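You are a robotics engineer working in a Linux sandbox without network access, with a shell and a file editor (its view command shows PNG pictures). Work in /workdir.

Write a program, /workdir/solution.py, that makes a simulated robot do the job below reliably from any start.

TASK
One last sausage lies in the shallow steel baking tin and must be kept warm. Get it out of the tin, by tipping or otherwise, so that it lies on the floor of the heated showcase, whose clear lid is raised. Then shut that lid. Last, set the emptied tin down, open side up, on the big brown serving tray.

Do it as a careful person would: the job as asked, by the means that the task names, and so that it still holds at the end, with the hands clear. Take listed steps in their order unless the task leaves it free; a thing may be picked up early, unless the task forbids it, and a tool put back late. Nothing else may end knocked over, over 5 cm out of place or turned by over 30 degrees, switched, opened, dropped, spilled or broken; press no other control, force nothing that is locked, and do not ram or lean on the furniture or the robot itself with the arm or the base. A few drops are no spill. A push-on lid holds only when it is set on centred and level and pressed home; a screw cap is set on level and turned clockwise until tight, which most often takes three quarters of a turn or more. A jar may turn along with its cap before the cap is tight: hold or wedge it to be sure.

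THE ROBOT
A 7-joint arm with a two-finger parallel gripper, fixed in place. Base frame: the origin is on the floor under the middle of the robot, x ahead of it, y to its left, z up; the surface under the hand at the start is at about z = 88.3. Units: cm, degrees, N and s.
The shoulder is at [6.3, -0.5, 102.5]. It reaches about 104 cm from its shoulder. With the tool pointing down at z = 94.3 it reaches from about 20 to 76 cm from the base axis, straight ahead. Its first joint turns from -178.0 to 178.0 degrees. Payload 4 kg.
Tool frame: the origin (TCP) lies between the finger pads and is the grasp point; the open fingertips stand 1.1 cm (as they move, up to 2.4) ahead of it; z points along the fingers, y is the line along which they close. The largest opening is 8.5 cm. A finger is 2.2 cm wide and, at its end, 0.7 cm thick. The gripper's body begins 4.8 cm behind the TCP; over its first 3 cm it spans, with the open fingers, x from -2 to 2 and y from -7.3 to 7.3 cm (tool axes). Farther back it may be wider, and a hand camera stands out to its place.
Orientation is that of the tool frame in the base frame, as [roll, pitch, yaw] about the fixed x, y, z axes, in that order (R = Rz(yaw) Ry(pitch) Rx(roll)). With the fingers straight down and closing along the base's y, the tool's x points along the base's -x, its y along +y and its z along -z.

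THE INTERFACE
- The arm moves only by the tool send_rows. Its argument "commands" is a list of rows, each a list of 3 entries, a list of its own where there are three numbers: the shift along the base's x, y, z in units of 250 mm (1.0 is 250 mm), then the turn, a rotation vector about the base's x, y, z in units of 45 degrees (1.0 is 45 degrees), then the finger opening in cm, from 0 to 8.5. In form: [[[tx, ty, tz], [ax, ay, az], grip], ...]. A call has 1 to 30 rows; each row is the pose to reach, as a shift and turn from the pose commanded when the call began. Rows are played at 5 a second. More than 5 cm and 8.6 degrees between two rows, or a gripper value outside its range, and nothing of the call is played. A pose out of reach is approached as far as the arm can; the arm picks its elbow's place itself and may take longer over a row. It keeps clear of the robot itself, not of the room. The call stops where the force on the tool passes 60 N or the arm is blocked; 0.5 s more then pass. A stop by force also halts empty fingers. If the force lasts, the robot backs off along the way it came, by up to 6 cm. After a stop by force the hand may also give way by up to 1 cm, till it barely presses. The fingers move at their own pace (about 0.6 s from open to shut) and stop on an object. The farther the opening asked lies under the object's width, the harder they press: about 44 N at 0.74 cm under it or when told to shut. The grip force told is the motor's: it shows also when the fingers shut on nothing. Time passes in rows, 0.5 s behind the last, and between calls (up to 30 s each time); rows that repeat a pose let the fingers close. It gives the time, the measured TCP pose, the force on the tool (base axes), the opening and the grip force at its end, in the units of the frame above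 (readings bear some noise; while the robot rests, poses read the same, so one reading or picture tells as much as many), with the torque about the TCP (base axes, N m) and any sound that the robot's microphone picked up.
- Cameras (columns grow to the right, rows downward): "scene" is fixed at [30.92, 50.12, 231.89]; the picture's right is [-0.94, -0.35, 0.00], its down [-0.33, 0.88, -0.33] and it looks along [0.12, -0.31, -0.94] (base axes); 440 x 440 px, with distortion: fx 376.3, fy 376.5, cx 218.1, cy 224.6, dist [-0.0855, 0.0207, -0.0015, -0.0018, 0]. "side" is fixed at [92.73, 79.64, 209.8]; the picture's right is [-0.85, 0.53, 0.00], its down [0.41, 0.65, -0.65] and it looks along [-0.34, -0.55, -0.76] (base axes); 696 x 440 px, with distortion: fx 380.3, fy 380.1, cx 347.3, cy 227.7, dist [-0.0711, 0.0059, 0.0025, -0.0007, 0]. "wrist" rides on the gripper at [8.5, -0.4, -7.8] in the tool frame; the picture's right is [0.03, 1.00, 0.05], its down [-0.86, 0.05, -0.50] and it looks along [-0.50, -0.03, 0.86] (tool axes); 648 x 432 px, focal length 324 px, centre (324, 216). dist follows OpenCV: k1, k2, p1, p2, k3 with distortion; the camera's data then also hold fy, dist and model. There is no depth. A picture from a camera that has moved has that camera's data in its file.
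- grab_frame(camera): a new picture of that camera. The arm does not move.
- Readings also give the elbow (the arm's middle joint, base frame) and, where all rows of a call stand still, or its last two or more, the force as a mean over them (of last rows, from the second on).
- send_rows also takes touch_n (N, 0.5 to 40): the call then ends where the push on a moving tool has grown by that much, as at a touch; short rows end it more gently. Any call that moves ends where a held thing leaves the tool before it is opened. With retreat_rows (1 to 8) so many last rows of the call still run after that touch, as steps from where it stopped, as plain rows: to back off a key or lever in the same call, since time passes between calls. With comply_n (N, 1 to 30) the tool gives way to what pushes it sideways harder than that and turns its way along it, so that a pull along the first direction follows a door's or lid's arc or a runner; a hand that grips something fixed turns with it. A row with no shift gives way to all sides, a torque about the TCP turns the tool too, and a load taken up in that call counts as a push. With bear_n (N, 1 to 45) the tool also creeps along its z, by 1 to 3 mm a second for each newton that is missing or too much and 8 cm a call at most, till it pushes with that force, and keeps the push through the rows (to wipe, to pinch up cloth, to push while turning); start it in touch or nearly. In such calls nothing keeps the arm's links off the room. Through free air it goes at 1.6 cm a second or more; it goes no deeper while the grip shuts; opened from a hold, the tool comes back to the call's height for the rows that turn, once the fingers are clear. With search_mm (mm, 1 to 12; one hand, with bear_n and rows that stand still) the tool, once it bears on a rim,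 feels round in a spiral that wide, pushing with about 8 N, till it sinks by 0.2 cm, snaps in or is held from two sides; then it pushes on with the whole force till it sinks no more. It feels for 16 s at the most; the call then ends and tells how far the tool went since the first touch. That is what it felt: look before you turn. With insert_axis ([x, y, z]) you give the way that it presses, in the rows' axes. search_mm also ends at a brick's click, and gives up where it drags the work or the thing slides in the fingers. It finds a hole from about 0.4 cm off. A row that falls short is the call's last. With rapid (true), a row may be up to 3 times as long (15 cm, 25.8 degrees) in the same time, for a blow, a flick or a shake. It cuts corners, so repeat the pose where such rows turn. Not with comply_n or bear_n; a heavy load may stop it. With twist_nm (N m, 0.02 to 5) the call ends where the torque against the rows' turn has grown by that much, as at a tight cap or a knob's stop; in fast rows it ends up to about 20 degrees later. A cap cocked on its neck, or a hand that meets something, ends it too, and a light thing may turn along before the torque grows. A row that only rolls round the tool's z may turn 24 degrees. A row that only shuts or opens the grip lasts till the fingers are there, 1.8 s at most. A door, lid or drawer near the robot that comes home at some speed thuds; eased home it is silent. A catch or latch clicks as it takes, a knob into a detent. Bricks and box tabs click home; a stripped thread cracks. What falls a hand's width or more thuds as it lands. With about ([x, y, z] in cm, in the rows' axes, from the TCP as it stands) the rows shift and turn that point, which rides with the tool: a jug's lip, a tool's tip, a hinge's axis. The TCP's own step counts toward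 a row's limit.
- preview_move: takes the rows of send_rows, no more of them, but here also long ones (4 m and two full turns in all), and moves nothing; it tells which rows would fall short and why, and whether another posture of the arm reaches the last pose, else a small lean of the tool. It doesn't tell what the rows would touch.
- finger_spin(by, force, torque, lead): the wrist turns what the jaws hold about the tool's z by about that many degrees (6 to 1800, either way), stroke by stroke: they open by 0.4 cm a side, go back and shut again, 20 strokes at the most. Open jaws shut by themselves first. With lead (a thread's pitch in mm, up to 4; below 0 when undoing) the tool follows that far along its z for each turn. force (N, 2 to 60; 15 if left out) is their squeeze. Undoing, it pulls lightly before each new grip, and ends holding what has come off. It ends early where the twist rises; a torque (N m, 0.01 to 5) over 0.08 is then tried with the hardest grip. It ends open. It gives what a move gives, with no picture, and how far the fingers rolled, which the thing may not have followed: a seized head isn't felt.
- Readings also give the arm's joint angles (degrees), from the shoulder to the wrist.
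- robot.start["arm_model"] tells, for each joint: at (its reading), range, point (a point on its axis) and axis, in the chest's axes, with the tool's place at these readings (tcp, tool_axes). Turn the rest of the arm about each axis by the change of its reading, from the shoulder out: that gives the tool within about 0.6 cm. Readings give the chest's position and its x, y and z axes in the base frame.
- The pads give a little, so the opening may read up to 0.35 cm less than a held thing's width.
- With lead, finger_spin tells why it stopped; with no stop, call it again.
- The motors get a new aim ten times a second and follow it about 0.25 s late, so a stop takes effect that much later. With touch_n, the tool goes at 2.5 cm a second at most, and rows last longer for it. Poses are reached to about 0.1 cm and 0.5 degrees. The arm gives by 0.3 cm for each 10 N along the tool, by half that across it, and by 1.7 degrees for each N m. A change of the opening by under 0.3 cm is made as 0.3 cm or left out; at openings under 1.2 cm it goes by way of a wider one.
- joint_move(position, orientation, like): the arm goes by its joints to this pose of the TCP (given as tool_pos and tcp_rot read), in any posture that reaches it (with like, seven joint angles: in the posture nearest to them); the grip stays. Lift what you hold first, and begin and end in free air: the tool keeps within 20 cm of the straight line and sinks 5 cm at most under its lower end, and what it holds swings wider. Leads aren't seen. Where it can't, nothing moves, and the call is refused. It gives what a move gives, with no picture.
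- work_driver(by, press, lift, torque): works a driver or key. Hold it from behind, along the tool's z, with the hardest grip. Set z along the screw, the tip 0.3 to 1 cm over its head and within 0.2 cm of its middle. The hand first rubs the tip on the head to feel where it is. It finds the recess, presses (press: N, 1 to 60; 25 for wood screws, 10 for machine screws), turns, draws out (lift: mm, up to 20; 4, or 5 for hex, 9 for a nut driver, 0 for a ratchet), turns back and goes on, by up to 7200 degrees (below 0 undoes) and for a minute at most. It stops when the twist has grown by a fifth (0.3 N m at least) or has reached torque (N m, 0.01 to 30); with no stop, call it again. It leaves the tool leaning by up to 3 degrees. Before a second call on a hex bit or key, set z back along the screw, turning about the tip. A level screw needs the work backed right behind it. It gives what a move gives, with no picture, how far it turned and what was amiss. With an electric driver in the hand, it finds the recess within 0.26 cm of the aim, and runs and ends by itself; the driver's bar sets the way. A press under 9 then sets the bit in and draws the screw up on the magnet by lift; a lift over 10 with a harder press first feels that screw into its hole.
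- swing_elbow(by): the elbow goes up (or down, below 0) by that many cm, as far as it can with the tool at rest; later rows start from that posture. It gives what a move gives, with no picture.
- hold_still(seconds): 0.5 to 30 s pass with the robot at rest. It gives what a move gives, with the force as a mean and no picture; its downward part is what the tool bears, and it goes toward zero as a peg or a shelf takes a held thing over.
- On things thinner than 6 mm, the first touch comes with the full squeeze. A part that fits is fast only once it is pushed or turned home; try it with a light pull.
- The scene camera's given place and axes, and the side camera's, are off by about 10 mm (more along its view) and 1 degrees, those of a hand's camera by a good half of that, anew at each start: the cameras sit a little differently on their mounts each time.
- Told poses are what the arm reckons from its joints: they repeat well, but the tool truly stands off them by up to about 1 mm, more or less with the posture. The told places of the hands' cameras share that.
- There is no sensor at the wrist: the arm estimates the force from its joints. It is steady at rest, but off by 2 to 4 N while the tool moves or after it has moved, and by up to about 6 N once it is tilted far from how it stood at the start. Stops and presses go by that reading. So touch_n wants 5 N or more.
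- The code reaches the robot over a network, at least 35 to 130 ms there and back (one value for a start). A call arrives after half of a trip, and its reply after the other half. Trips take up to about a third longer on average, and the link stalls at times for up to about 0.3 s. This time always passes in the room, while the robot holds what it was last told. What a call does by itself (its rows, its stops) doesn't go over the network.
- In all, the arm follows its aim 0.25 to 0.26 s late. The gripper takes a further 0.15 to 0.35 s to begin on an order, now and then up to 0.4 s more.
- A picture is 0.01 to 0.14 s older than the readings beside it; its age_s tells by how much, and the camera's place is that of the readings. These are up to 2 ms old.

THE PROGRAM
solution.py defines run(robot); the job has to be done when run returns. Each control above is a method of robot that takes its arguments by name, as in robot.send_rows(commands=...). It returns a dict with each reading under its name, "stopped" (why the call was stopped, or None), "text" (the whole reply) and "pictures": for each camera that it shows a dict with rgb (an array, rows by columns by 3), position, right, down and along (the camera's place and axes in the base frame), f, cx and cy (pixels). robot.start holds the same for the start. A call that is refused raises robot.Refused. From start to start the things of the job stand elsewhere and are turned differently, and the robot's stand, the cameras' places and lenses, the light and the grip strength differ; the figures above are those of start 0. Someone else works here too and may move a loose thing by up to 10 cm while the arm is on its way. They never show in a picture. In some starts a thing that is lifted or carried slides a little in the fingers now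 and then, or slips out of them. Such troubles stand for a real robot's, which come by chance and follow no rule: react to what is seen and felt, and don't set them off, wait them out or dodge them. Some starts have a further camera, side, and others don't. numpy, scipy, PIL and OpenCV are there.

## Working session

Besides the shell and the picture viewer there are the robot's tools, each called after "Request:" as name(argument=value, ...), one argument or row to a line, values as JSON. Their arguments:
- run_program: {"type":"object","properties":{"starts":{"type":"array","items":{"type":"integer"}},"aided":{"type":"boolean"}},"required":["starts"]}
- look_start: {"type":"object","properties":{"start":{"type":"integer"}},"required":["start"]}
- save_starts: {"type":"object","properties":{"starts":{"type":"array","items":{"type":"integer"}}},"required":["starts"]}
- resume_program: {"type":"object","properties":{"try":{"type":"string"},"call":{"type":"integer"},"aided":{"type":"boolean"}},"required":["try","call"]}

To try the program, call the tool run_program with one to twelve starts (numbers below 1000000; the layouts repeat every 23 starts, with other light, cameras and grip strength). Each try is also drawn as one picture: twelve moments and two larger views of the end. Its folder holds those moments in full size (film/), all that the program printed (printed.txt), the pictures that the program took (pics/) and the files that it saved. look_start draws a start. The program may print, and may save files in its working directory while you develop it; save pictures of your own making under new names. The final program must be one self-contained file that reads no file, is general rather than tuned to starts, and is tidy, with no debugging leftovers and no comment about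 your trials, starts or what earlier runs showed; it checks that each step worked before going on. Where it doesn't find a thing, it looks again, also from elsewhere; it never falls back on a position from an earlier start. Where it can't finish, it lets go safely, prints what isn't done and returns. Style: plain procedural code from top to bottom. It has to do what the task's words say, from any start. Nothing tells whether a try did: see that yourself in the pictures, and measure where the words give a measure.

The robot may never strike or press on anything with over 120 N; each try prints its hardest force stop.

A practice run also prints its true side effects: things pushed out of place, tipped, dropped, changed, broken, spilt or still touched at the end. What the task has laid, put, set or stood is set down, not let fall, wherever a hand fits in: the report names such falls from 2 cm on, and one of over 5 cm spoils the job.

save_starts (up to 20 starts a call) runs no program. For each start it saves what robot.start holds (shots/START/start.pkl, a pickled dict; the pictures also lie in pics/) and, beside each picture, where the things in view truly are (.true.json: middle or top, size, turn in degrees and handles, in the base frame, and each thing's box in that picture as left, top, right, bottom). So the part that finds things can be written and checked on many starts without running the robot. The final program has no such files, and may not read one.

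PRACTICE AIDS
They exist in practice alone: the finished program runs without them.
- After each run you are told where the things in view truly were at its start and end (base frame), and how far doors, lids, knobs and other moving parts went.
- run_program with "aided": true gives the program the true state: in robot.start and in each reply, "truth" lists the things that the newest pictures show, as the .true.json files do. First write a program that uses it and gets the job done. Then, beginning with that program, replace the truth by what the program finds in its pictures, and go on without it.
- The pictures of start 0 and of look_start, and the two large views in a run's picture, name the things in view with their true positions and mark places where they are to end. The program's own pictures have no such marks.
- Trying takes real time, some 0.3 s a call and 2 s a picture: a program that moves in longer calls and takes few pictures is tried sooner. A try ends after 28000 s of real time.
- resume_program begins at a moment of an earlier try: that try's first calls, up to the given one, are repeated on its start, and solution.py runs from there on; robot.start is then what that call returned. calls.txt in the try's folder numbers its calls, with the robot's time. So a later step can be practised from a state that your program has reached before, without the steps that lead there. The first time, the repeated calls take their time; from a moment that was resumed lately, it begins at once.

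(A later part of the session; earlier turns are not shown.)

View /workdir/dev/out/m.png

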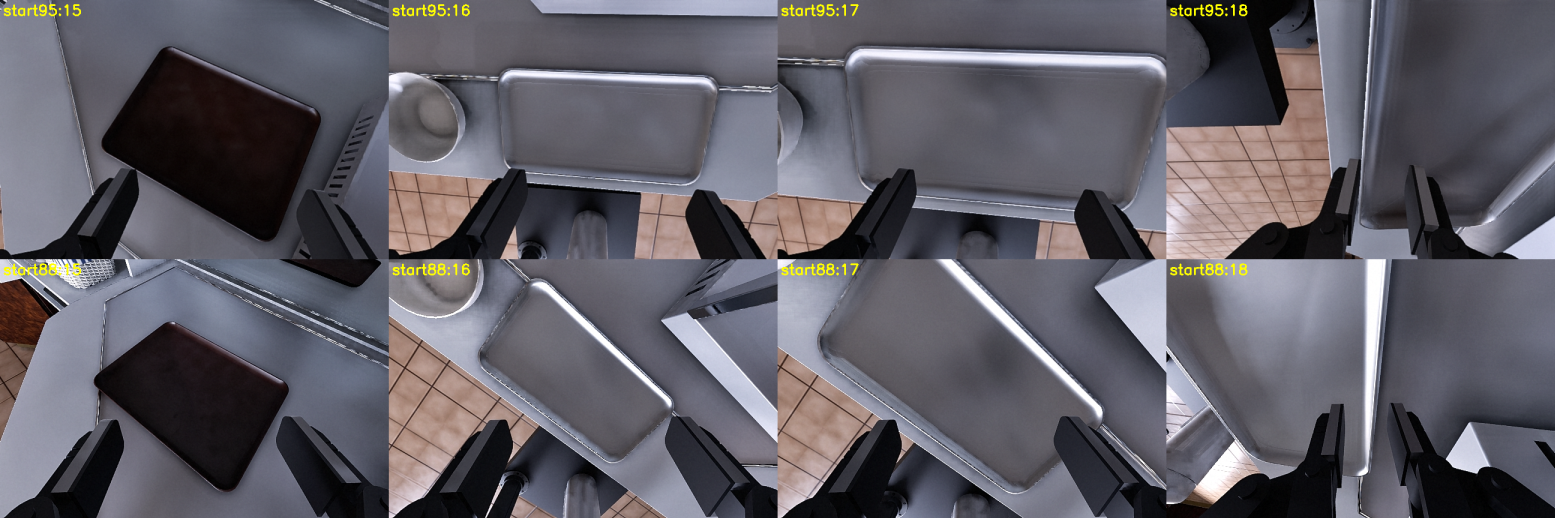

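```bash
cd /workdir/dev && cat mk.sh && wc -l src/*.py && cat src/1_head.py
```

```text
#!/bin/sh
cd /workdir/dev/src
if [ "$1" = final ]; then cat 1_head.py 2_vision.py 3_motion.py 4_steps.py > /workdir/solution.py
else cat 1_head.py 2_vision.py 3_motion.py 4_steps.py 9_debug.py $1 > /workdir/solution.py; fi
python3 -m pyflakes /workdir/solution.py 2>/dev/null; python3 -c "import ast;ast.parse(open('/workdir/solution.py').read())"; wc -l /workdir/solution.py
  209 src/1_head.py
  232 src/2_vision.py
  239 src/3_motion.py
  614 src/4_steps.py
   65 src/9_debug.py
   23 src/x1.py
   30 src/x2.py
   16 src/x3.py
    9 src/x4.py
   27 src/x5.py
   12 src/x6.py
   28 src/x7.py
 1504 total
"""Lay the sausage in the heated showcase, shut the lid and set the tin on the serving tray.

Lengths are in cm, angles in degrees. A "pose" is a pair (position, rotation matrix). A "fit" is
the vector [x, y, z, roll, pitch, yaw, scale] that puts the outline of a thing where it is seen.
The showcase's own frame lies on its floor, x towards its back wall and y to the left.
"""
from contextlib import suppress
from itertools import product
from types import SimpleNamespace

import cv2
import numpy as np
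from scipy.ndimage import gaussian_filter1d, grey_erosion, map_coordinates
from scipy.optimize import least_squares
from scipy.spatial.transform import Rotation

UP = np.array([0.0, 0.0, 1.0])
RANDOM = np.random.default_rng(1)

UPPER_ARM, FOREARM, WRIST_TO_TCP = 42.1, 31.4, 31.0
WRIST_NEAREST, WRIST_FARTHEST = 25.8, 72.4          # from the shoulder
JOINTS_EASY = np.array([110, 70, 75, 144, 105, 116, 165])
JOINTS_MOST = np.array([150, 85, 135, 145.5, 150, 117.5, 177])
CAMERA_PLACE, CAMERA_ALONG = np.array([8.5, 0, -7.8]), np.array([-0.5, 0, 0.866])  # in tool axes
LEAST_SQUEEZE = 0.5                                 # N that show a thing between the pads
MAST, MAST_RADIUS = np.array([-4.5, 17.5]), 4.5      # on the robot's stand

COUNTER_ABOUT = 88.3                                # where the search for its height begins
COUNTER_FRONT = -50                                 # at the farthest, in the showcase's frame
FLOOR_HEIGHT = 8.5                                  # the showcase's floor over the counter
HINGE = np.array([11.2, 0.0, 36.4])
HANDLE = np.array([-34.23, 0.0, -19.45])            # from the hinge, with the lid shut
LID_RAISED = 25                                     # the least angle of a lid that stands open
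LID_PROFILE = np.array([(0, 0), (-11, -1.8), (-21.3, -7), (-28.8, -14.6), (-32, -22.8)])
CASE_BOXES = np.array([
    [(-21, -31, -8.5), (25, 31, 0)],                # base
    [(-24.5, -24, -5.5), (-21, -20, -1.5)],         # heat dial
    [(-21, -31, 0), (-19.6, 31, 12.6)],             # front glass
    [(-21, 29.5, 0), (-11, 31.6, 24)],              # side panes
    [(-11, 29.5, 0), (25, 31.6, 36.5)],
    [(-21, -31.6, 0), (-11, -29.5, 24)],
    [(-11, -31.6, 0), (25, -29.5, 36.5)],
    [(10.5, -31, 34.5), (25, 31, 37)],              # roof
    [(24, -31, 0), (25, 31, 36)]])                  # back wall

TIN_HALF, TIN_HEIGHT = np.array([8.05, 15.2]), 1.4  # at scale 1
TIN_WALL_LEAN = 20
TIN_LEVEL_GRIP = 35                                 # N on its wall that hold it out level
TIN_SAG = 8                                         # how much steeper than the pads it hangs
TIN_LIFTS = np.array([1.3, 1.3, 1.3, 1.6, 2.5, 7])  # of its low edge, at the stages of a tipping
GRIPS = list(product((90, -90), range(-50, 51, 10)))  # roll and sway of the hand on that wall
TRAY_HALF, TRAY_HEIGHT = np.array([14.8, 20.1]), 1.8
TRAY_FLOOR, TRAY_BORDER = 0.7, 2.2
BOWL_RADIUS, BOWL_HEIGHT = 6.6, 5.5


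class Setback(Exception):
    """A step did not go as it should."""


# ---------------------------------------------------------------- geometry

def unit(v):
    return v / np.maximum(np.linalg.norm(v, axis=-1, keepdims=True), 1e-9)


def wrap(angle):
    return (angle + 180) % 360 - 180


def turn(x=0.0, y=0.0, z=0.0):
    """Rotation matrix of a rotation vector."""
    return Rotation.from_rotvec([x, y, z], degrees=True).as_matrix()


def about_upright(angles):
    return Rotation.from_rotvec(np.outer(angles, UP), degrees=True)


def turn_between(first, second):
    return Rotation.from_matrix(second @ first.T).as_rotvec(degrees=True)


def hand(heading, lean, roll=0.0, sway=0.0):
    """Tool axes for fingers that lean from straight down towards heading and sway to its left.

    With no roll the camera is on the side of the heading and the fingers close across it.
    """
    return turn(z=heading) @ turn(y=-lean) @ turn(x=180 + sway) @ turn(z=roll)


def pose_of(fit):
    return fit[:3], Rotation.from_euler("xyz", fit[3:6], degrees=True).as_matrix()


def to_base(fit, points):
    p, R = pose_of(fit)
    return np.asarray(points, float) @ R.T + p


def to_own(fit, points):
    p, R = pose_of(fit)
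    return (points - p) @ R


def bearing(job, point):
    """Direction of a point, or of many, as seen from the shoulder."""
    d = point - job.shoulder
    return np.degrees(np.arctan2(d[..., 1], d[..., 0]))


def around(job, direction, radius, height):
    """The point in that direction from the shoulder, so far out and so high over the counter."""
    return turn(z=direction) @ [radius, 0, 0] + [*job.shoulder[:2], job.counter + height]


def in_case(job, point):
    """Whether a point is straight over the showcase's floor."""
    return bool((abs(to_own(job.case, point)[:2] - [2, 0]) < [22, 30]).all())


def surface_under(job, point):
    return np.array([*point[:2], job.case[2] if in_case(job, point) else job.counter])


def lid_fit(job, angle):
    return np.array([*to_base(job.case, HINGE), 0, angle, job.case[5], 1])


def fingertip(gap):
    """How far the fingertips stand ahead of the TCP."""
    return 2.4 - 1.3 * (gap / 8.5) ** 3


def finger_balls(gap):
    """Balls (x, y, z, radius) that fill both fingers, in tool axes."""
    y, z = gap / 2, fingertip(gap)
    one = np.array([(-0.6, y + 0.4, z - 0.5, 0.6), (0.6, y + 0.4, z - 0.5, 0.6),
                    (0, y + 0.6, z - 1.7, 1.2), (0, y + 0.9, z - 3.3, 1.5), (0, y + 1.4, z - 5.2, 2.0),
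                    (0, 0.6 * y + 2.8, -5.8, 2.3), (0, 0.5 * y + 1, -5.8, 2.2)])
    return np.vstack([one, one * [1, -1, 1, 1]])


def hand_balls(gap):
    """Balls that fill the fingers, the wrist and the hand camera."""
    wrist = [(0, 0, z, 4.2) for z in (-9, -13, -17, -21, -25)] + [(0, 0, -WRIST_TO_TCP, 5.8)]
    camera = [(8.2, 0, -9, 3.2), (5, -2.5, -17, 3.2), (5, 2.5, -17, 3.2)]
    return np.vstack([finger_balls(gap), wrist, camera])


# ---------------------------------------------------------------- outlines of the things

def edge(corners, sided=False, spacing=2.0, radius=0.0):
    """Rows (point, direction, radius, sided) along a line. A sided edge is brighter on its left."""
    corners = np.array(corners, float)
    rows = []
    for a, b in zip(corners, corners[1:]):
        count = max(1, round(np.linalg.norm(b - a) / spacing))
        rows += [[*(a + (b - a) * (k + 0.5) / count), *unit(b - a), radius, sided] for k in range(count)]
    return np.array(rows)


def dark_bar(ends, radius, spacing):
    return np.vstack([edge(ends, True, spacing, radius), edge(ends[::-1], True, spacing, radius)])


def rounded_rim(half, radius, height):
    """The corners of a rounded rectangle, clockwise as seen from above."""
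    points = []
    for quarter, signs in enumerate([(1, 1), (-1, 1), (-1, -1), (1, -1)]):
        for angle in np.radians(90 * quarter + np.linspace(0, 90, 5)):
            points.append([*((half - radius) * signs + radius * np.array([np.cos(angle), np.sin(angle)])),
                           height])
    return (points + points[:1])[::-1]


def front_panel(left, right, low, high):
    """The corners of a rectangle on the showcase's front, anticlockwise."""
    return [(-21, left, low), (-21, right, low), (-21, right, high), (-21, left, high), (-21, left, low)]


CASE_SHARP = np.vstack([
    edge(front_panel(31, -31, -7, 0), True, 2.5),
    edge(front_panel(-4.57, -11.43, -4.86, -2.14)[::-1], True, 1.4),            # clock display
    edge([(24, 31, 30), (24, 31, 0), (24, -31, 0), (24, -31, 30)], True, 3.5),  # back wall
    *[dark_bar([(-18, y, 13.7), (8, y, 32.3)], 0.86, 2.5) for y in (-30.7, 30.7)]])
CASE_WHOLE = np.vstack([
    CASE_SHARP,
    *[edge([(25, 31, z), (-21, 31, z)], spacing=4) for z in (-7, 0)],
    edge([(-20.5, 31, 12), (-20.5, -31, 12)], spacing=4),
    edge([(11, 31, 36), (25, 31, 36), (25, -31, 36), (11, -31, 36), (11, 31, 36)], spacing=5)])
LID = np.vstack([
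    dark_bar([HANDLE + (0, -6.5, 0), HANDLE + (0, 6.5, 0)], 0.5, 1.0),
    *[dark_bar([HANDLE + (1.1, y, -0.45), HANDLE + (3, y, -1.2)], 0.5, 0.4) for y in (-8, 8)],
    *[edge([(x, y, z) for x, z in LID_PROFILE[1:]], spacing=2) for y in (-30, 30)]])
TIN = edge(rounded_rim(TIN_HALF, 2.6, TIN_HEIGHT), spacing=1.8)
TIN_SEEN = np.vstack([TIN, TIN[abs(TIN[:, 1]) > 12.5]])                         # its ends count twice
TIN_FLOOR = edge([(5 * (-1) ** k, 3 * k - 12, 0) for k in range(9)])
TRAY = edge(rounded_rim(TRAY_HALF, 2.5, TRAY_HEIGHT), True)
BOWL = edge([(BOWL_RADIUS * np.cos(a), BOWL_RADIUS * np.sin(a), BOWL_HEIGHT)
             for a in np.linspace(0, 2 * np.pi, 33)])


def tin_balls(tin):
    """Balls along the rim of the tin with that fit, in the base frame."""
    rim = placed(TIN[::2], tin)[:, :3] - 0.7 * UP
    return np.column_stack([rim, np.full(len(rim), 0.8)])
```

```bash
cd /workdir/dev && cat src/3_motion.py
```

```text
# ---------------------------------------------------------------- planning

def course_of(job, poses):
    """Poses as rows (position, tilt about x and y, twist) between which the wrist need not unwind."""
    p = np.array([pose[0] for pose in poses])
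    M = np.array([pose[1] for pose in poses]) * [1, -1, -1]
    twist = np.degrees(np.arctan2(M[:, 1, 0] - M[:, 0, 1], M[:, 0, 0] + M[:, 1, 1]))
    twist = bearing(job, p) + wrap(twist - bearing(job, p))
    tilt = Rotation.from_matrix(M) * about_upright(-twist)
    return np.column_stack([p, tilt.as_rotvec(degrees=True)[:, :2], twist])


def poses_of(course):
    tilt, twist = (Rotation.from_rotvec(course[:, 3:] * axes, degrees=True) for axes in (1 - UP, UP))
    return course[:, :3], (tilt * twist).as_matrix() * [1, -1, -1]


def wrist_and_elbow(job, p, R):
    """Where the wrist and the raised elbow are for each pose, seen from the shoulder."""
    wrist = p - WRIST_TO_TCP * R[..., 2] - job.shoulder
    reach = np.linalg.norm(wrist, axis=1, keepdims=True)
    out = np.minimum((reach ** 2 + UPPER_ARM ** 2 - FOREARM ** 2) / (2 * reach), UPPER_ARM)
    up_and_back = UP - unit((p - job.shoulder) * (1 - UP))
    across = unit(np.cross(np.cross(wrist, up_and_back), wrist))
    return wrist, out * wrist / reach + np.sqrt(UPPER_ARM ** 2 - out ** 2) * across


def arm_slack(job, course):
    """For each row, about how many cm the arm keeps from its limits; below 0 it cannot get there."""
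    p, R = poses_of(course)
    wrist, elbow = wrist_and_elbow(job, p, R)
    reach, forearm = np.linalg.norm(wrist, axis=1), unit(wrist - elbow)
    bend = np.degrees(np.arccos(np.clip((forearm * R[..., 2]).sum(1), -1, 1)))
    bend_axis = np.cross(forearm, R[..., 2]) + 0.3 * unit(np.cross(elbow, wrist))
    roll = np.degrees(np.arctan2((bend_axis * R[..., 0]).sum(1), -(bend_axis * R[..., 1]).sum(1)))
    roll = np.where((np.cross(forearm, R[..., 2]) * np.cross(elbow, wrist)).sum(1) > 0, abs(roll), 0)
    twist = abs(course[:, 5] - bearing(job, p))
    return np.min([reach - WRIST_NEAREST, WRIST_FARTHEST - reach,
                   (113 - bend) / 3, (143 - roll) / 7, (155 - twist) / 5], axis=0)


def spaced(course, step):
    """Poses along a course, at most step cm apart."""
    lengths = np.linalg.norm(np.diff(course, axis=0).reshape(-1, 2, 3), axis=2) / [step, min(7, 3 * step)]
    along = np.r_[0, np.cumsum(lengths.max(1) + 1e-6)]
    marks = np.linspace(0, along[-1], int(along[-1]) + 2)[1:]
    return list(zip(*poses_of(np.column_stack([np.interp(marks, along, column) for column in course.T]))))


def joints_along(job, course):
    """The joint angles with which the arm would follow a course, as it always takes the least change."""
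    points = np.vstack([job.arm["point"], job.arm["tcp"]]) + job.chest
    axes = unit(np.vstack([job.arm["axis"], job.arm["tool_axes"]]))
    changes = [np.subtract(job.joints, job.arm["at"])]
    for p, R in spaced(course, 1):
        for k, change in enumerate(changes[-1]):
            turned = turn(*change * axes[k]).T
            points[k:], axes[k:] = points[k] + (points[k:] - points[k]) @ turned, axes[k:] @ turned
        effects = np.hstack([np.radians(np.cross(axes[:7], points[7] - points[:7])), axes[:7]])
        miss = np.r_[p - points[7], turn_between(axes[7:].T, R)]
        changes.append(effects @ np.linalg.solve(effects.T @ effects + 1e-4 * np.eye(6), miss))
    return job.arm["at"] + np.cumsum(changes, axis=0)


def strain(job, course):
    """How awkward a course from here is for the joints: 0 not at all, over 1 too much."""
    most = abs(joints_along(job, course)).max(0)
    return max(0, *(most - JOINTS_EASY) / (JOINTS_MOST - JOINTS_EASY))


def from_segment(points, a, b):
    share = np.clip((points - a) @ (b - a) / ((b - a) @ (b - a)), 0, 1)
    return np.linalg.norm(points - a - share[..., None] * (b - a), axis=-1)


def from_rectangle(points, half):
    """Distances from a rectangle round the origin, as seen from above; below 0 inside it."""
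    beyond = abs(points[..., :2]) - half
    return np.linalg.norm(np.maximum(beyond, 0), axis=-1) + np.minimum(beyond.max(-1), 0)


def from_cylinder(points, middle, radius, top):
    outside = np.linalg.norm(points[..., :2] - middle[:2], axis=-1) - radius
    return np.maximum(outside, points[..., 2] - top)


def clearance(job, course, balls, lid=None):
    """For each row, how near the balls (in tool axes) and the forearm come to anything."""
    p, R = poses_of(course)
    wrist, elbow = wrist_and_elbow(job, p, R)
    forearm = job.shoulder + np.linspace(wrist, elbow, 5, axis=1)[:, 1:]
    points = np.concatenate([balls[:, :3] @ R.transpose(0, 2, 1) + p[:, None], forearm], axis=1)
    own = to_own(job.case, points)
    gaps = [points[..., 2] - job.counter, from_cylinder(points, job.shoulder, 7, job.shoulder[2] + 6),
            from_cylinder(points, MAST, MAST_RADIUS, np.inf)]
    if job.bowl is not None:
        gaps.append(from_cylinder(points, job.bowl, BOWL_RADIUS, job.counter + BOWL_HEIGHT))
    for low, high in CASE_BOXES:
        beyond = own - np.clip(own, low, high)
        gaps.append(np.sqrt(np.einsum("ijk,ijk->ij", beyond, beyond)))
    angle = np.radians(np.reshape(job.lid if lid is None else lid, (-1, 1)))
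    x, y, z = np.moveaxis(own - HINGE, -1, 0)
    section = np.stack([x * np.cos(angle) - z * np.sin(angle), x * np.sin(angle) + z * np.cos(angle)], -1)
    sheets = [(a, b, 30.5) for a, b in zip(LID_PROFILE, LID_PROFILE[1:])] + [(HANDLE[::2], LID_PROFILE[-1], 8.5)]
    gaps += [np.hypot(from_segment(section, a, b), np.maximum(abs(y) - half, 0)) - 0.5 for a, b, half in sheets]
    return (np.min(gaps, axis=0) - np.r_[balls[:, 3], 4.5, 4.5, 5, 6]).min(1)


def shortfall(job, ends, rows, balls, gap, slack):
    """How much each row of a course lacks of that gap and slack. Less will do near its ends."""
    easing = (((rows[:, None] - ends) / [8, 8, 8, 40, 40, 40]) ** 2).sum(2) - 0.1
    rows, total = np.vstack([ends, rows]), 0
    for room, wanted in ((clearance(job, rows, balls), gap), (arm_slack(job, rows), slack)):
        total = total + np.maximum(0, np.minimum(wanted, (room[:2] + easing).min(1)) - room[2:])
    return total


def passable(job, course, balls):
    return shortfall(job, course[[0, -1]], course, balls, 2, 0.5).max() < 0.5


def free_way(job, goal, balls):
    """A course from here to the goal, bent so that the balls keep clear and the arm within its limits."""
    ends = course_of(job, [(job.p, job.R), goal])
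    t = np.linspace(0, 1, 25)[:, None]
    line = ends[0] + t * (ends[1] - ends[0])
    bulges = np.array([4, 6, 4]) * t ** [1, 2, 3] * (1 - t) ** [3, 2, 1]
    freedom = np.array([1, 1, 1, 2, 2, 2])
    if shortfall(job, ends, line, balls, 3, 1).max() == 0:
        return line
    for spread in (10, 14, 20, 20):
        shapes = np.zeros((1, 3, 6))
        for _ in range(16):
            noise = spread * RANDOM.normal(size=(80, 3, 6)) * freedom
            shapes = np.vstack([shapes, [shapes.mean(0)], shapes.mean(0) + noise])
            courses = line + bulges @ shapes
            lack = shortfall(job, ends, np.vstack(courses), balls, 3.5, 1.5).reshape(-1, len(t))
            cost = np.linalg.norm(np.diff(courses, axis=1) / freedom, axis=(1, 2)) + (lack ** 2).sum(1)
            shapes, spread = shapes[np.argsort(cost)[:10]], 0.85 * spread
        if passable(job, courses[cost.argmin()], balls):
            return courses[cost.argmin()]
    raise Setback("found no free way")


def cheapest_chain(costs, first, last):
    """Neighbouring cells of a block, from the first to the last, with the least sum of costs and steps."""
    steps = np.array(list(product((-1, 0, 1), repeat=3)))
    lengths = np.linalg.norm(steps, axis=1)
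    costs = np.pad(costs[1:-1, 1:-1, 1:-1] + 0.01, 1, constant_values=np.inf)
    onward = np.full(costs.shape, np.inf)
    for _ in range(sum(costs.shape)):
        onward = costs + grey_erosion(onward, structure=-lengths.reshape(3, 3, 3))
        onward[tuple(last)] = 0
    chain = [first]
    while (chain[-1] != last).any():
        chain.append(chain[-1] + steps[np.argmin(onward[tuple((chain[-1] + steps).T)] + lengths)])
    return np.array(chain)


def roomiest(job, options, balls, least, lid=None):
    """Of options, each with poses and a drawback, the best one whose poses all keep least cm clear."""
    rows = course_of(job, [pose for option in options for pose in option.poses])
    slack = np.minimum(arm_slack(job, rows), arm_slack(job, rows - [*UP, 0, 0, 0]))
    slack = slack.reshape(len(options), -1).min(1)
    in_reach = np.flatnonzero(slack > 0)
    if not len(in_reach):
        return None
    rows = np.vstack(rows.reshape(len(options), -1, 6)[in_reach])
    gaps = clearance(job, rows, balls, None if lid is None else np.tile(lid, len(in_reach)))
    possible = []
    for k, gap in zip(in_reach, gaps.reshape(len(in_reach), -1)):
        if gap.min() > least:
            cramped = np.maximum(0, least + 3 - gap).mean() + max(0, 1 - slack[k] / 3) ** 2
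            options[k].drawback += 2 * cramped + 0.25 * job.setbacks * RANDOM.normal()
            possible.append(options[k])
    return min(possible, key=lambda option: option.drawback, default=None)


# ---------------------------------------------------------------- moving

def note(job, reply):
    job.p = np.array(reply["tool_pos"], float)
    job.R = Rotation.from_euler("xyz", reply["tcp_rot"], degrees=True).as_matrix()
    job.gap, job.squeeze, job.joints = reply["finger_gap"], reply["grasp_force"], reply["joint angles"]
    return reply.get("stopped")


def follow(job, course, step, **options):
    """Play a course in rows of at most step cm. Tells why it stopped early, or None."""
    poses = spaced(course, step)
    for start in range(0, len(poses), 30):
        part = poses[start:start + 30]
        commands = [[((p - job.p) / 25).tolist(), (turn_between(job.R, R) / 45).tolist(), float(job.opening)]
                    for p, R in part]
        stopped = note(job, job.robot.send_rows(commands=commands, **options))
        misses = [max(np.linalg.norm(p - job.p), np.linalg.norm(turn_between(job.R, R)) / 4.5) for p, R in part]
        if job.held:
            job.held.trail += part[:np.argmin(misses) + 1]
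            job.held.gone = "left the tool" in (stopped or "")
        if stopped or misses[-1] > 0.9:
            return stopped or "the arm fell short"
    return None


def go(job, course, step):
    if stopped := follow(job, course, step):
        raise Setback(stopped)


def move(job, *poses, step=3.0):
    """Go straight through the poses."""
    go(job, course_of(job, [(job.p, job.R), *poses]), step)


def travel(job, goal, load=np.zeros((0, 4)), step=4.0):
    """Go to the goal by a free way; load is what the hand holds, as balls."""
    balls = np.vstack([hand_balls(max(job.gap, job.opening)), load])
    go(job, free_way(job, goal, balls), step)


def feel(job, shift, force=6, step=0.3):
    """Shift the tool until it touches something. Tells whether it did."""
    course = course_of(job, [(job.p, job.R), (job.p + shift, job.R)])
    return bool(follow(job, course, step, touch_n=force))


def set_fingers(job, opening, rows=2):
    job.opening = opening
    note(job, job.robot.send_rows(commands=[[[0, 0, 0], [0, 0, 0], float(opening)]] * rows))


def raised(pose, height):
    return pose[0] + height * UP, pose[1]


def backed(pose, distance):
    return pose[0] - distance * pose[1][:, 2], pose[1]
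```

```bash
cd /workdir/dev && sed -n 1,300p src/4_steps.py
```

```text
# ---------------------------------------------------------------- looking round

def change_posture(job, pose):
    """Raise the elbow and unwind the wrist, going by the joints to the pose or else to a leaning one near it."""
    direction = bearing(job, pose[0])
    plain = np.array([direction, -13, 0, 93, 0, 100, 0])
    for p, R in (pose, (around(job, direction, 30, 45), hand(direction, 60))) * 2:
        if abs(plain - job.joints).max() < 12:
            return
        angles = Rotation.from_matrix(R).as_euler("xyz", degrees=True)
        with suppress(job.robot.Refused):
            reply = job.robot.joint_move(position=p.tolist(), orientation=angles.tolist(), like=plain.tolist())
            if not note(job, reply):
                return


def straighten_arm(job):
    """Go to a resting pose near the robot and take up the plain posture there."""
    rest = around(job, job.case[5] + 25, 21, 29.5), hand(job.case[5] + 25, 0)
    try:
        travel(job, rest)
    except Setback:
        change_posture(job, raised((job.p, job.R), 6))
        travel(job, rest)
    change_posture(job, rest)


def draw_back(job):
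    """Bring the hand near the robot and unwind it, so that its camera faces outward."""
    first = course_of(job, [(job.p, job.R)])[0]
    rest = around(job, 0, 21, 29.5)
    unwound = 360 * round((first[5] - job.joints[6]) / 360)
    go(job, np.array([first, [*rest[:2], *first[2:]], [*rest, 0, 0, unwound]]), 4)
    change_posture(job, (rest, hand(0, 0)))


def look_out(job, direction, radius, height, lean, roll=0.0, aside=0.0):
    """A picture from near the robot in that direction."""
    move(job, (around(job, direction, radius, height), hand(direction + aside, lean, roll)), step=4)
    return snapshot(job)


def look_at(job, point, distance):
    """A picture of a point from as nearly above it as the arm and the showcase allow."""
    options = []
    for aside, lean, farther in product((0, -25, 25, -50, 50), (5, 15, 30, 45, 60, 75), (0, 6, 14)):
        R = hand(bearing(job, point) + aside, lean)
        pose = (point - R @ (CAMERA_PLACE + (distance + farther) * CAMERA_ALONG), R)
        drawback = abs(lean - 22) / 15 + abs(aside) / 40 + farther / 8
        options.append(SimpleNamespace(poses=[pose], drawback=drawback))
    view = roomiest(job, options, hand_balls(8.5), 2)
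    if view is None:
        return snapshot(job)
    travel(job, view.poses[0])
    set_fingers(job, 8.5, rows=1)
    return snapshot(job)


def spots_to_search(job, likely):
    """The likely place first, then places all over the counter and the showcase's floor."""
    low = -FLOOR_HEIGHT
    others = to_base(job.case, [(-35, 35, low), (-35, 5, low), (-5, 12, 0), (-32, 62, low),
                                (-5, 60, low), (-35, -22, low), (-5, -12, 0)])
    return list(others) if likely is None else [likely, *sorted(others, key=lambda p: np.linalg.norm(p - likely))]


def survey(job):
    """Find the showcase, its lid, the tray and the bowl, and calibrate the hand camera on the way."""
    def facing_robot(fits):
        distance = np.linalg.norm(fits[:, :2] - job.shoulder[:2], axis=1)
        return (distance < 105) & (distance * np.cos(np.radians(bearing(job, fits[:, :3]) - fits[:, 5])) > 50)

    def in_reach(fits):
        return np.linalg.norm(fits[:, :2] - job.shoulder[:2], axis=1) < 108

    job.case, job.mount = None, np.zeros(6)
    if job.setbacks:
        fixed = [name for name in job.robot.start["pictures"] if name != "wrist"]
        pictures = [job.robot.grab_frame(camera=name)["pictures"][name] for name in fixed]
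        pictures += [look_out(job, direction, 23, 40, 70) for direction in (30, -15, -60)]
    else:
        pictures = [picture for name, picture in job.robot.start["pictures"].items() if name != "wrist"]
    rough, _ = search(CASE_WHOLE, pictures, [50, 0, job.counter + FLOOR_HEIGHT, 0, 0, 0, 1],
                      [55, 100, 1, 0, 0, 75, 0], facing_robot, 150000)

    ahead = bearing(job, rough[:3])
    left = min(ahead + 90, 78)
    move(job, (around(job, (bearing(job, job.p) + left) / 2, 24, 34), hand((ahead + left) / 2, 25)), step=4)
    pictures = [look_out(job, direction, 25, 38.5, 55) for direction in np.linspace(left, ahead, 3)]
    pictures += [look_out(job, ahead, 27, 30.5, 45, roll, aside) for roll, aside in ((-80, -10), (80, -25))]
    pictures.append(look_out(job, ahead, 26, 44.5, 85))
    rough, _ = search(CASE_SHARP, pictures[1:], rough, [8, 8, 2.5, 0, 0, 6, 0])
    case, mount = fit_case_and_mount(pictures[1:], rough)
    pictures = [remounted(picture, mount) for picture in pictures]
    if agreement(CASE_SHARP, pictures[1:], case[None], 0.1)[0] < 0.45:
        raise Setback("the showcase is not in sight")
    job.case, job.mount, job.counter = case, mount, case[2] - FLOOR_HEIGHT

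    everywhere = [50, 0, job.counter, 0, 0, 0, 1.03]
    job.tray, _ = search(TRAY, pictures[:3], everywhere, [65, 110, 0, 0, 0, 95, 0.12], in_reach, 100000)
    bowl, score = search(BOWL, pictures[:3], everywhere, [55, 90, 0, 0, 0, 0, 0.08], in_reach)
    job.bowl = bowl[:3] if score > 0.35 else None
    sausages = [sausage for picture in pictures[:3] if (sausage := sausage_in(job, picture))]
    if sausages:
        job.sausage_spot = job.tin_spot = min(sausages, key=lambda sausage: sausage.oddness).middle
    look_at_lid(job, 13, LID_RAISED)


# ---------------------------------------------------------------- carrying

def holding(job):
    """Whether the hand holds a thing; in doubt it is taken to."""
    return job.held is not None and job.gap > 0.15 and (job.squeeze > LEAST_SQUEEZE or not job.held.gone)


def in_tool(pose, balls):
    return np.column_stack([(balls[:, :3] - pose[0]) @ pose[1], balls[:, 3]])


def take(job, middle, balls):
    """Note that the fingers hold a thing with that middle, filled by those balls (base frame)."""
    job.set_down = False
    job.held = SimpleNamespace(trail=[], gone=False, middle=(middle - job.p) @ job.R,
                               balls=in_tool((job.p, job.R), balls))


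def release(job):
    set_fingers(job, min(8.5, job.gap + 1.4))
    job.held = None


def let_go(job):
    """Put what the hand still holds back where it came from, and get the fingers clear."""
    with suppress(Setback, job.robot.Refused):
        if holding(job) and job.held.trail:
            move(job, *job.held.trail[::-1], step=1.5)
    with suppress(job.robot.Refused):
        if holding(job):
            feel(job, (job.counter - job.p[2]) * UP, step=0.5)
        release(job)
        if job.case is not None:
            feel(job, -3.5 * job.R[:, 2], force=12, step=0.5)


# ---------------------------------------------------------------- the sausage

def find_sausage(job):
    for spot in spots_to_search(job, job.sausage_spot):
        if sausage := sausage_in(job, look_at(job, spot, 27)):
            job.sausage_spot = sausage.middle
            return sausage
    raise Setback("the sausage is not in sight")


def sausage_hold(job, sausage):
    """The best way to take the sausage across its middle, or None."""
    options = []
    for end, lean, along, sway in product((0, 180), range(-10, 45, 5), (0, -2, 2), (0, -15, 15)):
        R = hand(sausage.heading + end, lean, 0, sway)
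        tip = sausage.middle + turn(z=sausage.heading) @ [along, 0, -1.1 + 0.02 * (abs(lean) + 2 * abs(sway))]
        pose = backed((tip, R), fingertip(4))
        options.append(SimpleNamespace(pose=pose, lean=lean, sway=sway, poses=[raised(pose, 1.5), raised(pose, 6)],
                                       drawback=abs(lean - 15) / 12 + abs(along) / 2 + abs(sway) / 8))
    return roomiest(job, options, hand_balls(4.5), 0.7)


def close_gently(job, width):
    """Close in small stages until the pads just press. Each stage starts from rest, wider open."""
    for opening in np.arange(width + 0.28, 0.7 * width, -0.04):
        set_fingers(job, opening + 0.5, rows=3)
        set_fingers(job, opening, rows=3)
        if 1.5 < job.squeeze < 7 and job.gap < opening + 0.3:
            return
    raise Setback("the fingers closed beside the sausage")


def pick_sausage(job, sausage):
    """Take the sausage as it lies at the last moment. Gives the hold used."""
    for _ in range(5):
        hold = sausage_hold(job, sausage)
        if hold is None:
            raise Setback("the hand cannot get at the sausage")
        job.opening = 5.5
        travel(job, raised(hold.pose, 6))
        before, sausage = sausage, sausage_in(job, snapshot(job))
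        if sausage is None:
            sausage = find_sausage(job)
        elif np.linalg.norm(sausage.middle - before.middle) < 1 and abs(wrap(2 * (sausage.heading - before.heading))) < 12:
            break
    else:
        raise Setback("the sausage does not lie still")
    job.sausage_spot = sausage.middle
    pose = (hold.pose[0] + sausage.middle - before.middle, hold.pose[1])
    job.opening = sausage.width + (RANDOM.uniform(1, 3) if job.setbacks else 2.3)
    move(job, raised(pose, 4.5))
    if not feel(job, -6 * UP, step=0.4) or job.p[2] > pose[0][2] + 1.6:
        raise Setback("the fingers did not get down beside the sausage")
    move(job, raised((job.p, pose[1]), 0.3))
    close_gently(job, sausage.width)
    line = np.outer([-4, 0, 4], turn(z=sausage.heading)[:, 0]) + sausage.middle
    take(job, sausage.middle, np.column_stack([line, [1.4] * 3]))
    return hold


def lay_sausage(job, hold):
    """Carry the held sausage in under the raised lid and lay it on the showcase's floor."""
    options = []
    for x, y, heading, more in product((-3, -6, -9, -11), range(-10, 21, 5), range(-45, 46, 15), (0, 10)):
        lean = hold.lean + more
        tip = to_base(job.case, (x, y, 0.3 + 0.02 * (abs(lean) + 2 * abs(hold.sway))))
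        pose = backed((tip, hand(job.case[5] + heading, lean, 0, hold.sway)), fingertip(2))
        drawback = abs(x + 6) / 6 + abs(y - 10) / 30 + abs(heading) / 60 + more / 8
        options.append(SimpleNamespace(pose=pose, poses=[raised(pose, 3.5)], drawback=drawback))
    place = roomiest(job, options, hand_balls(4), 1)
    if place is None:
        raise Setback("the showcase's floor is out of reach")
    try:
        move(job, raised((job.p, job.R), 4.5), step=1.5)
        if job.squeeze < LEAST_SQUEEZE:
            raise Setback("the sausage is not held well")
        travel(job, place.poses[0], job.held.balls, step=2.5)
        if not feel(job, -5 * UP, step=0.25) or job.p[2] > place.pose[0][2] + 1.8:
            raise Setback("the sausage did not come down on the floor")
    finally:
        job.sausage_spot = surface_under(job, job.p + job.R @ job.held.middle)
    job.set_down = holding(job)
    release(job)
    move(job, place.poses[0])


def put_sausage_in(job):
    straighten_arm(job)
    sausage = find_sausage(job)
    if sausage.inside and (job.set_down or job.setbacks > 3 or sausage_hold(job, sausage) is None):
        return
    lay_sausage(job, pick_sausage(job, sausage))
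    if not find_sausage(job).inside:
        raise Setback("the sausage is not in the showcase")


# ---------------------------------------------------------------- the lid

def handle_way(job):
    """Poses that keep the handle between the fingers all the way down from where the lid stands."""
    angles = np.linspace(job.lid, 0, 13)
    bars = [to_base(lid_fit(job, angle), HANDLE) for angle in angles]
    options = []
    for roll, aside, first, last in product((90, -90), range(-40, 21, 10), (100, 90, 80, 70, 60), (70, 60, 50, 40)):
        leans = np.interp(angles, [0, max(job.lid, 40)], [last, first])
        poses = [backed((bar, hand(job.case[5], lean, roll, aside)), 0.7) for bar, lean in zip(bars, leans)]
        options.append(SimpleNamespace(
            arc=poses, poses=[backed(poses[0], 13), *poses, backed(poses[-1], 7)],
            drawback=abs(aside) / 20 + abs(first - 72) / 20 + abs(last - 65) / 15 + (roll < 0) / 2))
    balls = hand_balls(3.4)
    way = roomiest(job, options, balls[balls[:, 3] > 2], 0.5, np.r_[job.lid, angles, 0])
    if way is None:
        raise Setback("the lid's handle is out of reach")
    return way.arc


def look_at_lid(job, distance, lowest, earlier=()):
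    """Measure the lid's angle, from lowest up, from that far before its handle. Gives the pictures used."""
    job.opening = 3.4
    travel(job, backed(handle_way(job)[0], distance))
    pictures = [*earlier, snapshot(job)]
    fit, score = search(LID, pictures, lid_fit(job, (81 + lowest) / 2), [0, 0, 0, 0, (81 - lowest) / 2, 0, 0])
    if score < 0.15:
        raise Setback("the lid's handle is not in sight")
    job.lid = max(fit[4], 0)
    return pictures


def shut_lid(job):
    """Lead the lid down by its handle, held loosely, and press it home."""
    straighten_arm(job)
    lowest = -1 if job.setbacks else LID_RAISED
    look_at_lid(job, 7, lowest, look_at_lid(job, 13, lowest))
    arc = handle_way(job)
    round_bar = raised(arc[0], 0.5)
    travel(job, backed(round_bar, 5))
    if feel(job, round_bar[0] - job.p, force=12, step=0.5) and np.linalg.norm(job.p - round_bar[0]) > 0.8:
        raise Setback("the fingers did not get round the handle")
    set_fingers(job, 2.2)
    job.opening = 1.6
    move(job, arc[0])
    move(job, *arc, step=1.2)
    home = unit(to_base(lid_fit(job, -1), HANDLE) - to_base(lid_fit(job, 0), HANDLE))
    across = job.R[:, 1] * np.sign(job.R[:, 1] @ home)
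    pressed = feel(job, 2.5 * unit(home + 2 * across), force=min(12 + 8 * job.setbacks, 36), step=0.2)
    move(job, arc[-1])
    set_fingers(job, 3.4)
    move(job, backed(arc[-1], 7))
    job.lid = 0
    look_at_lid(job, 13, -1, [snapshot(job)])
    if job.lid > 1.5 or not pressed:
        raise Setback("the lid is not quite shut")


# ---------------------------------------------------------------- the tin
```

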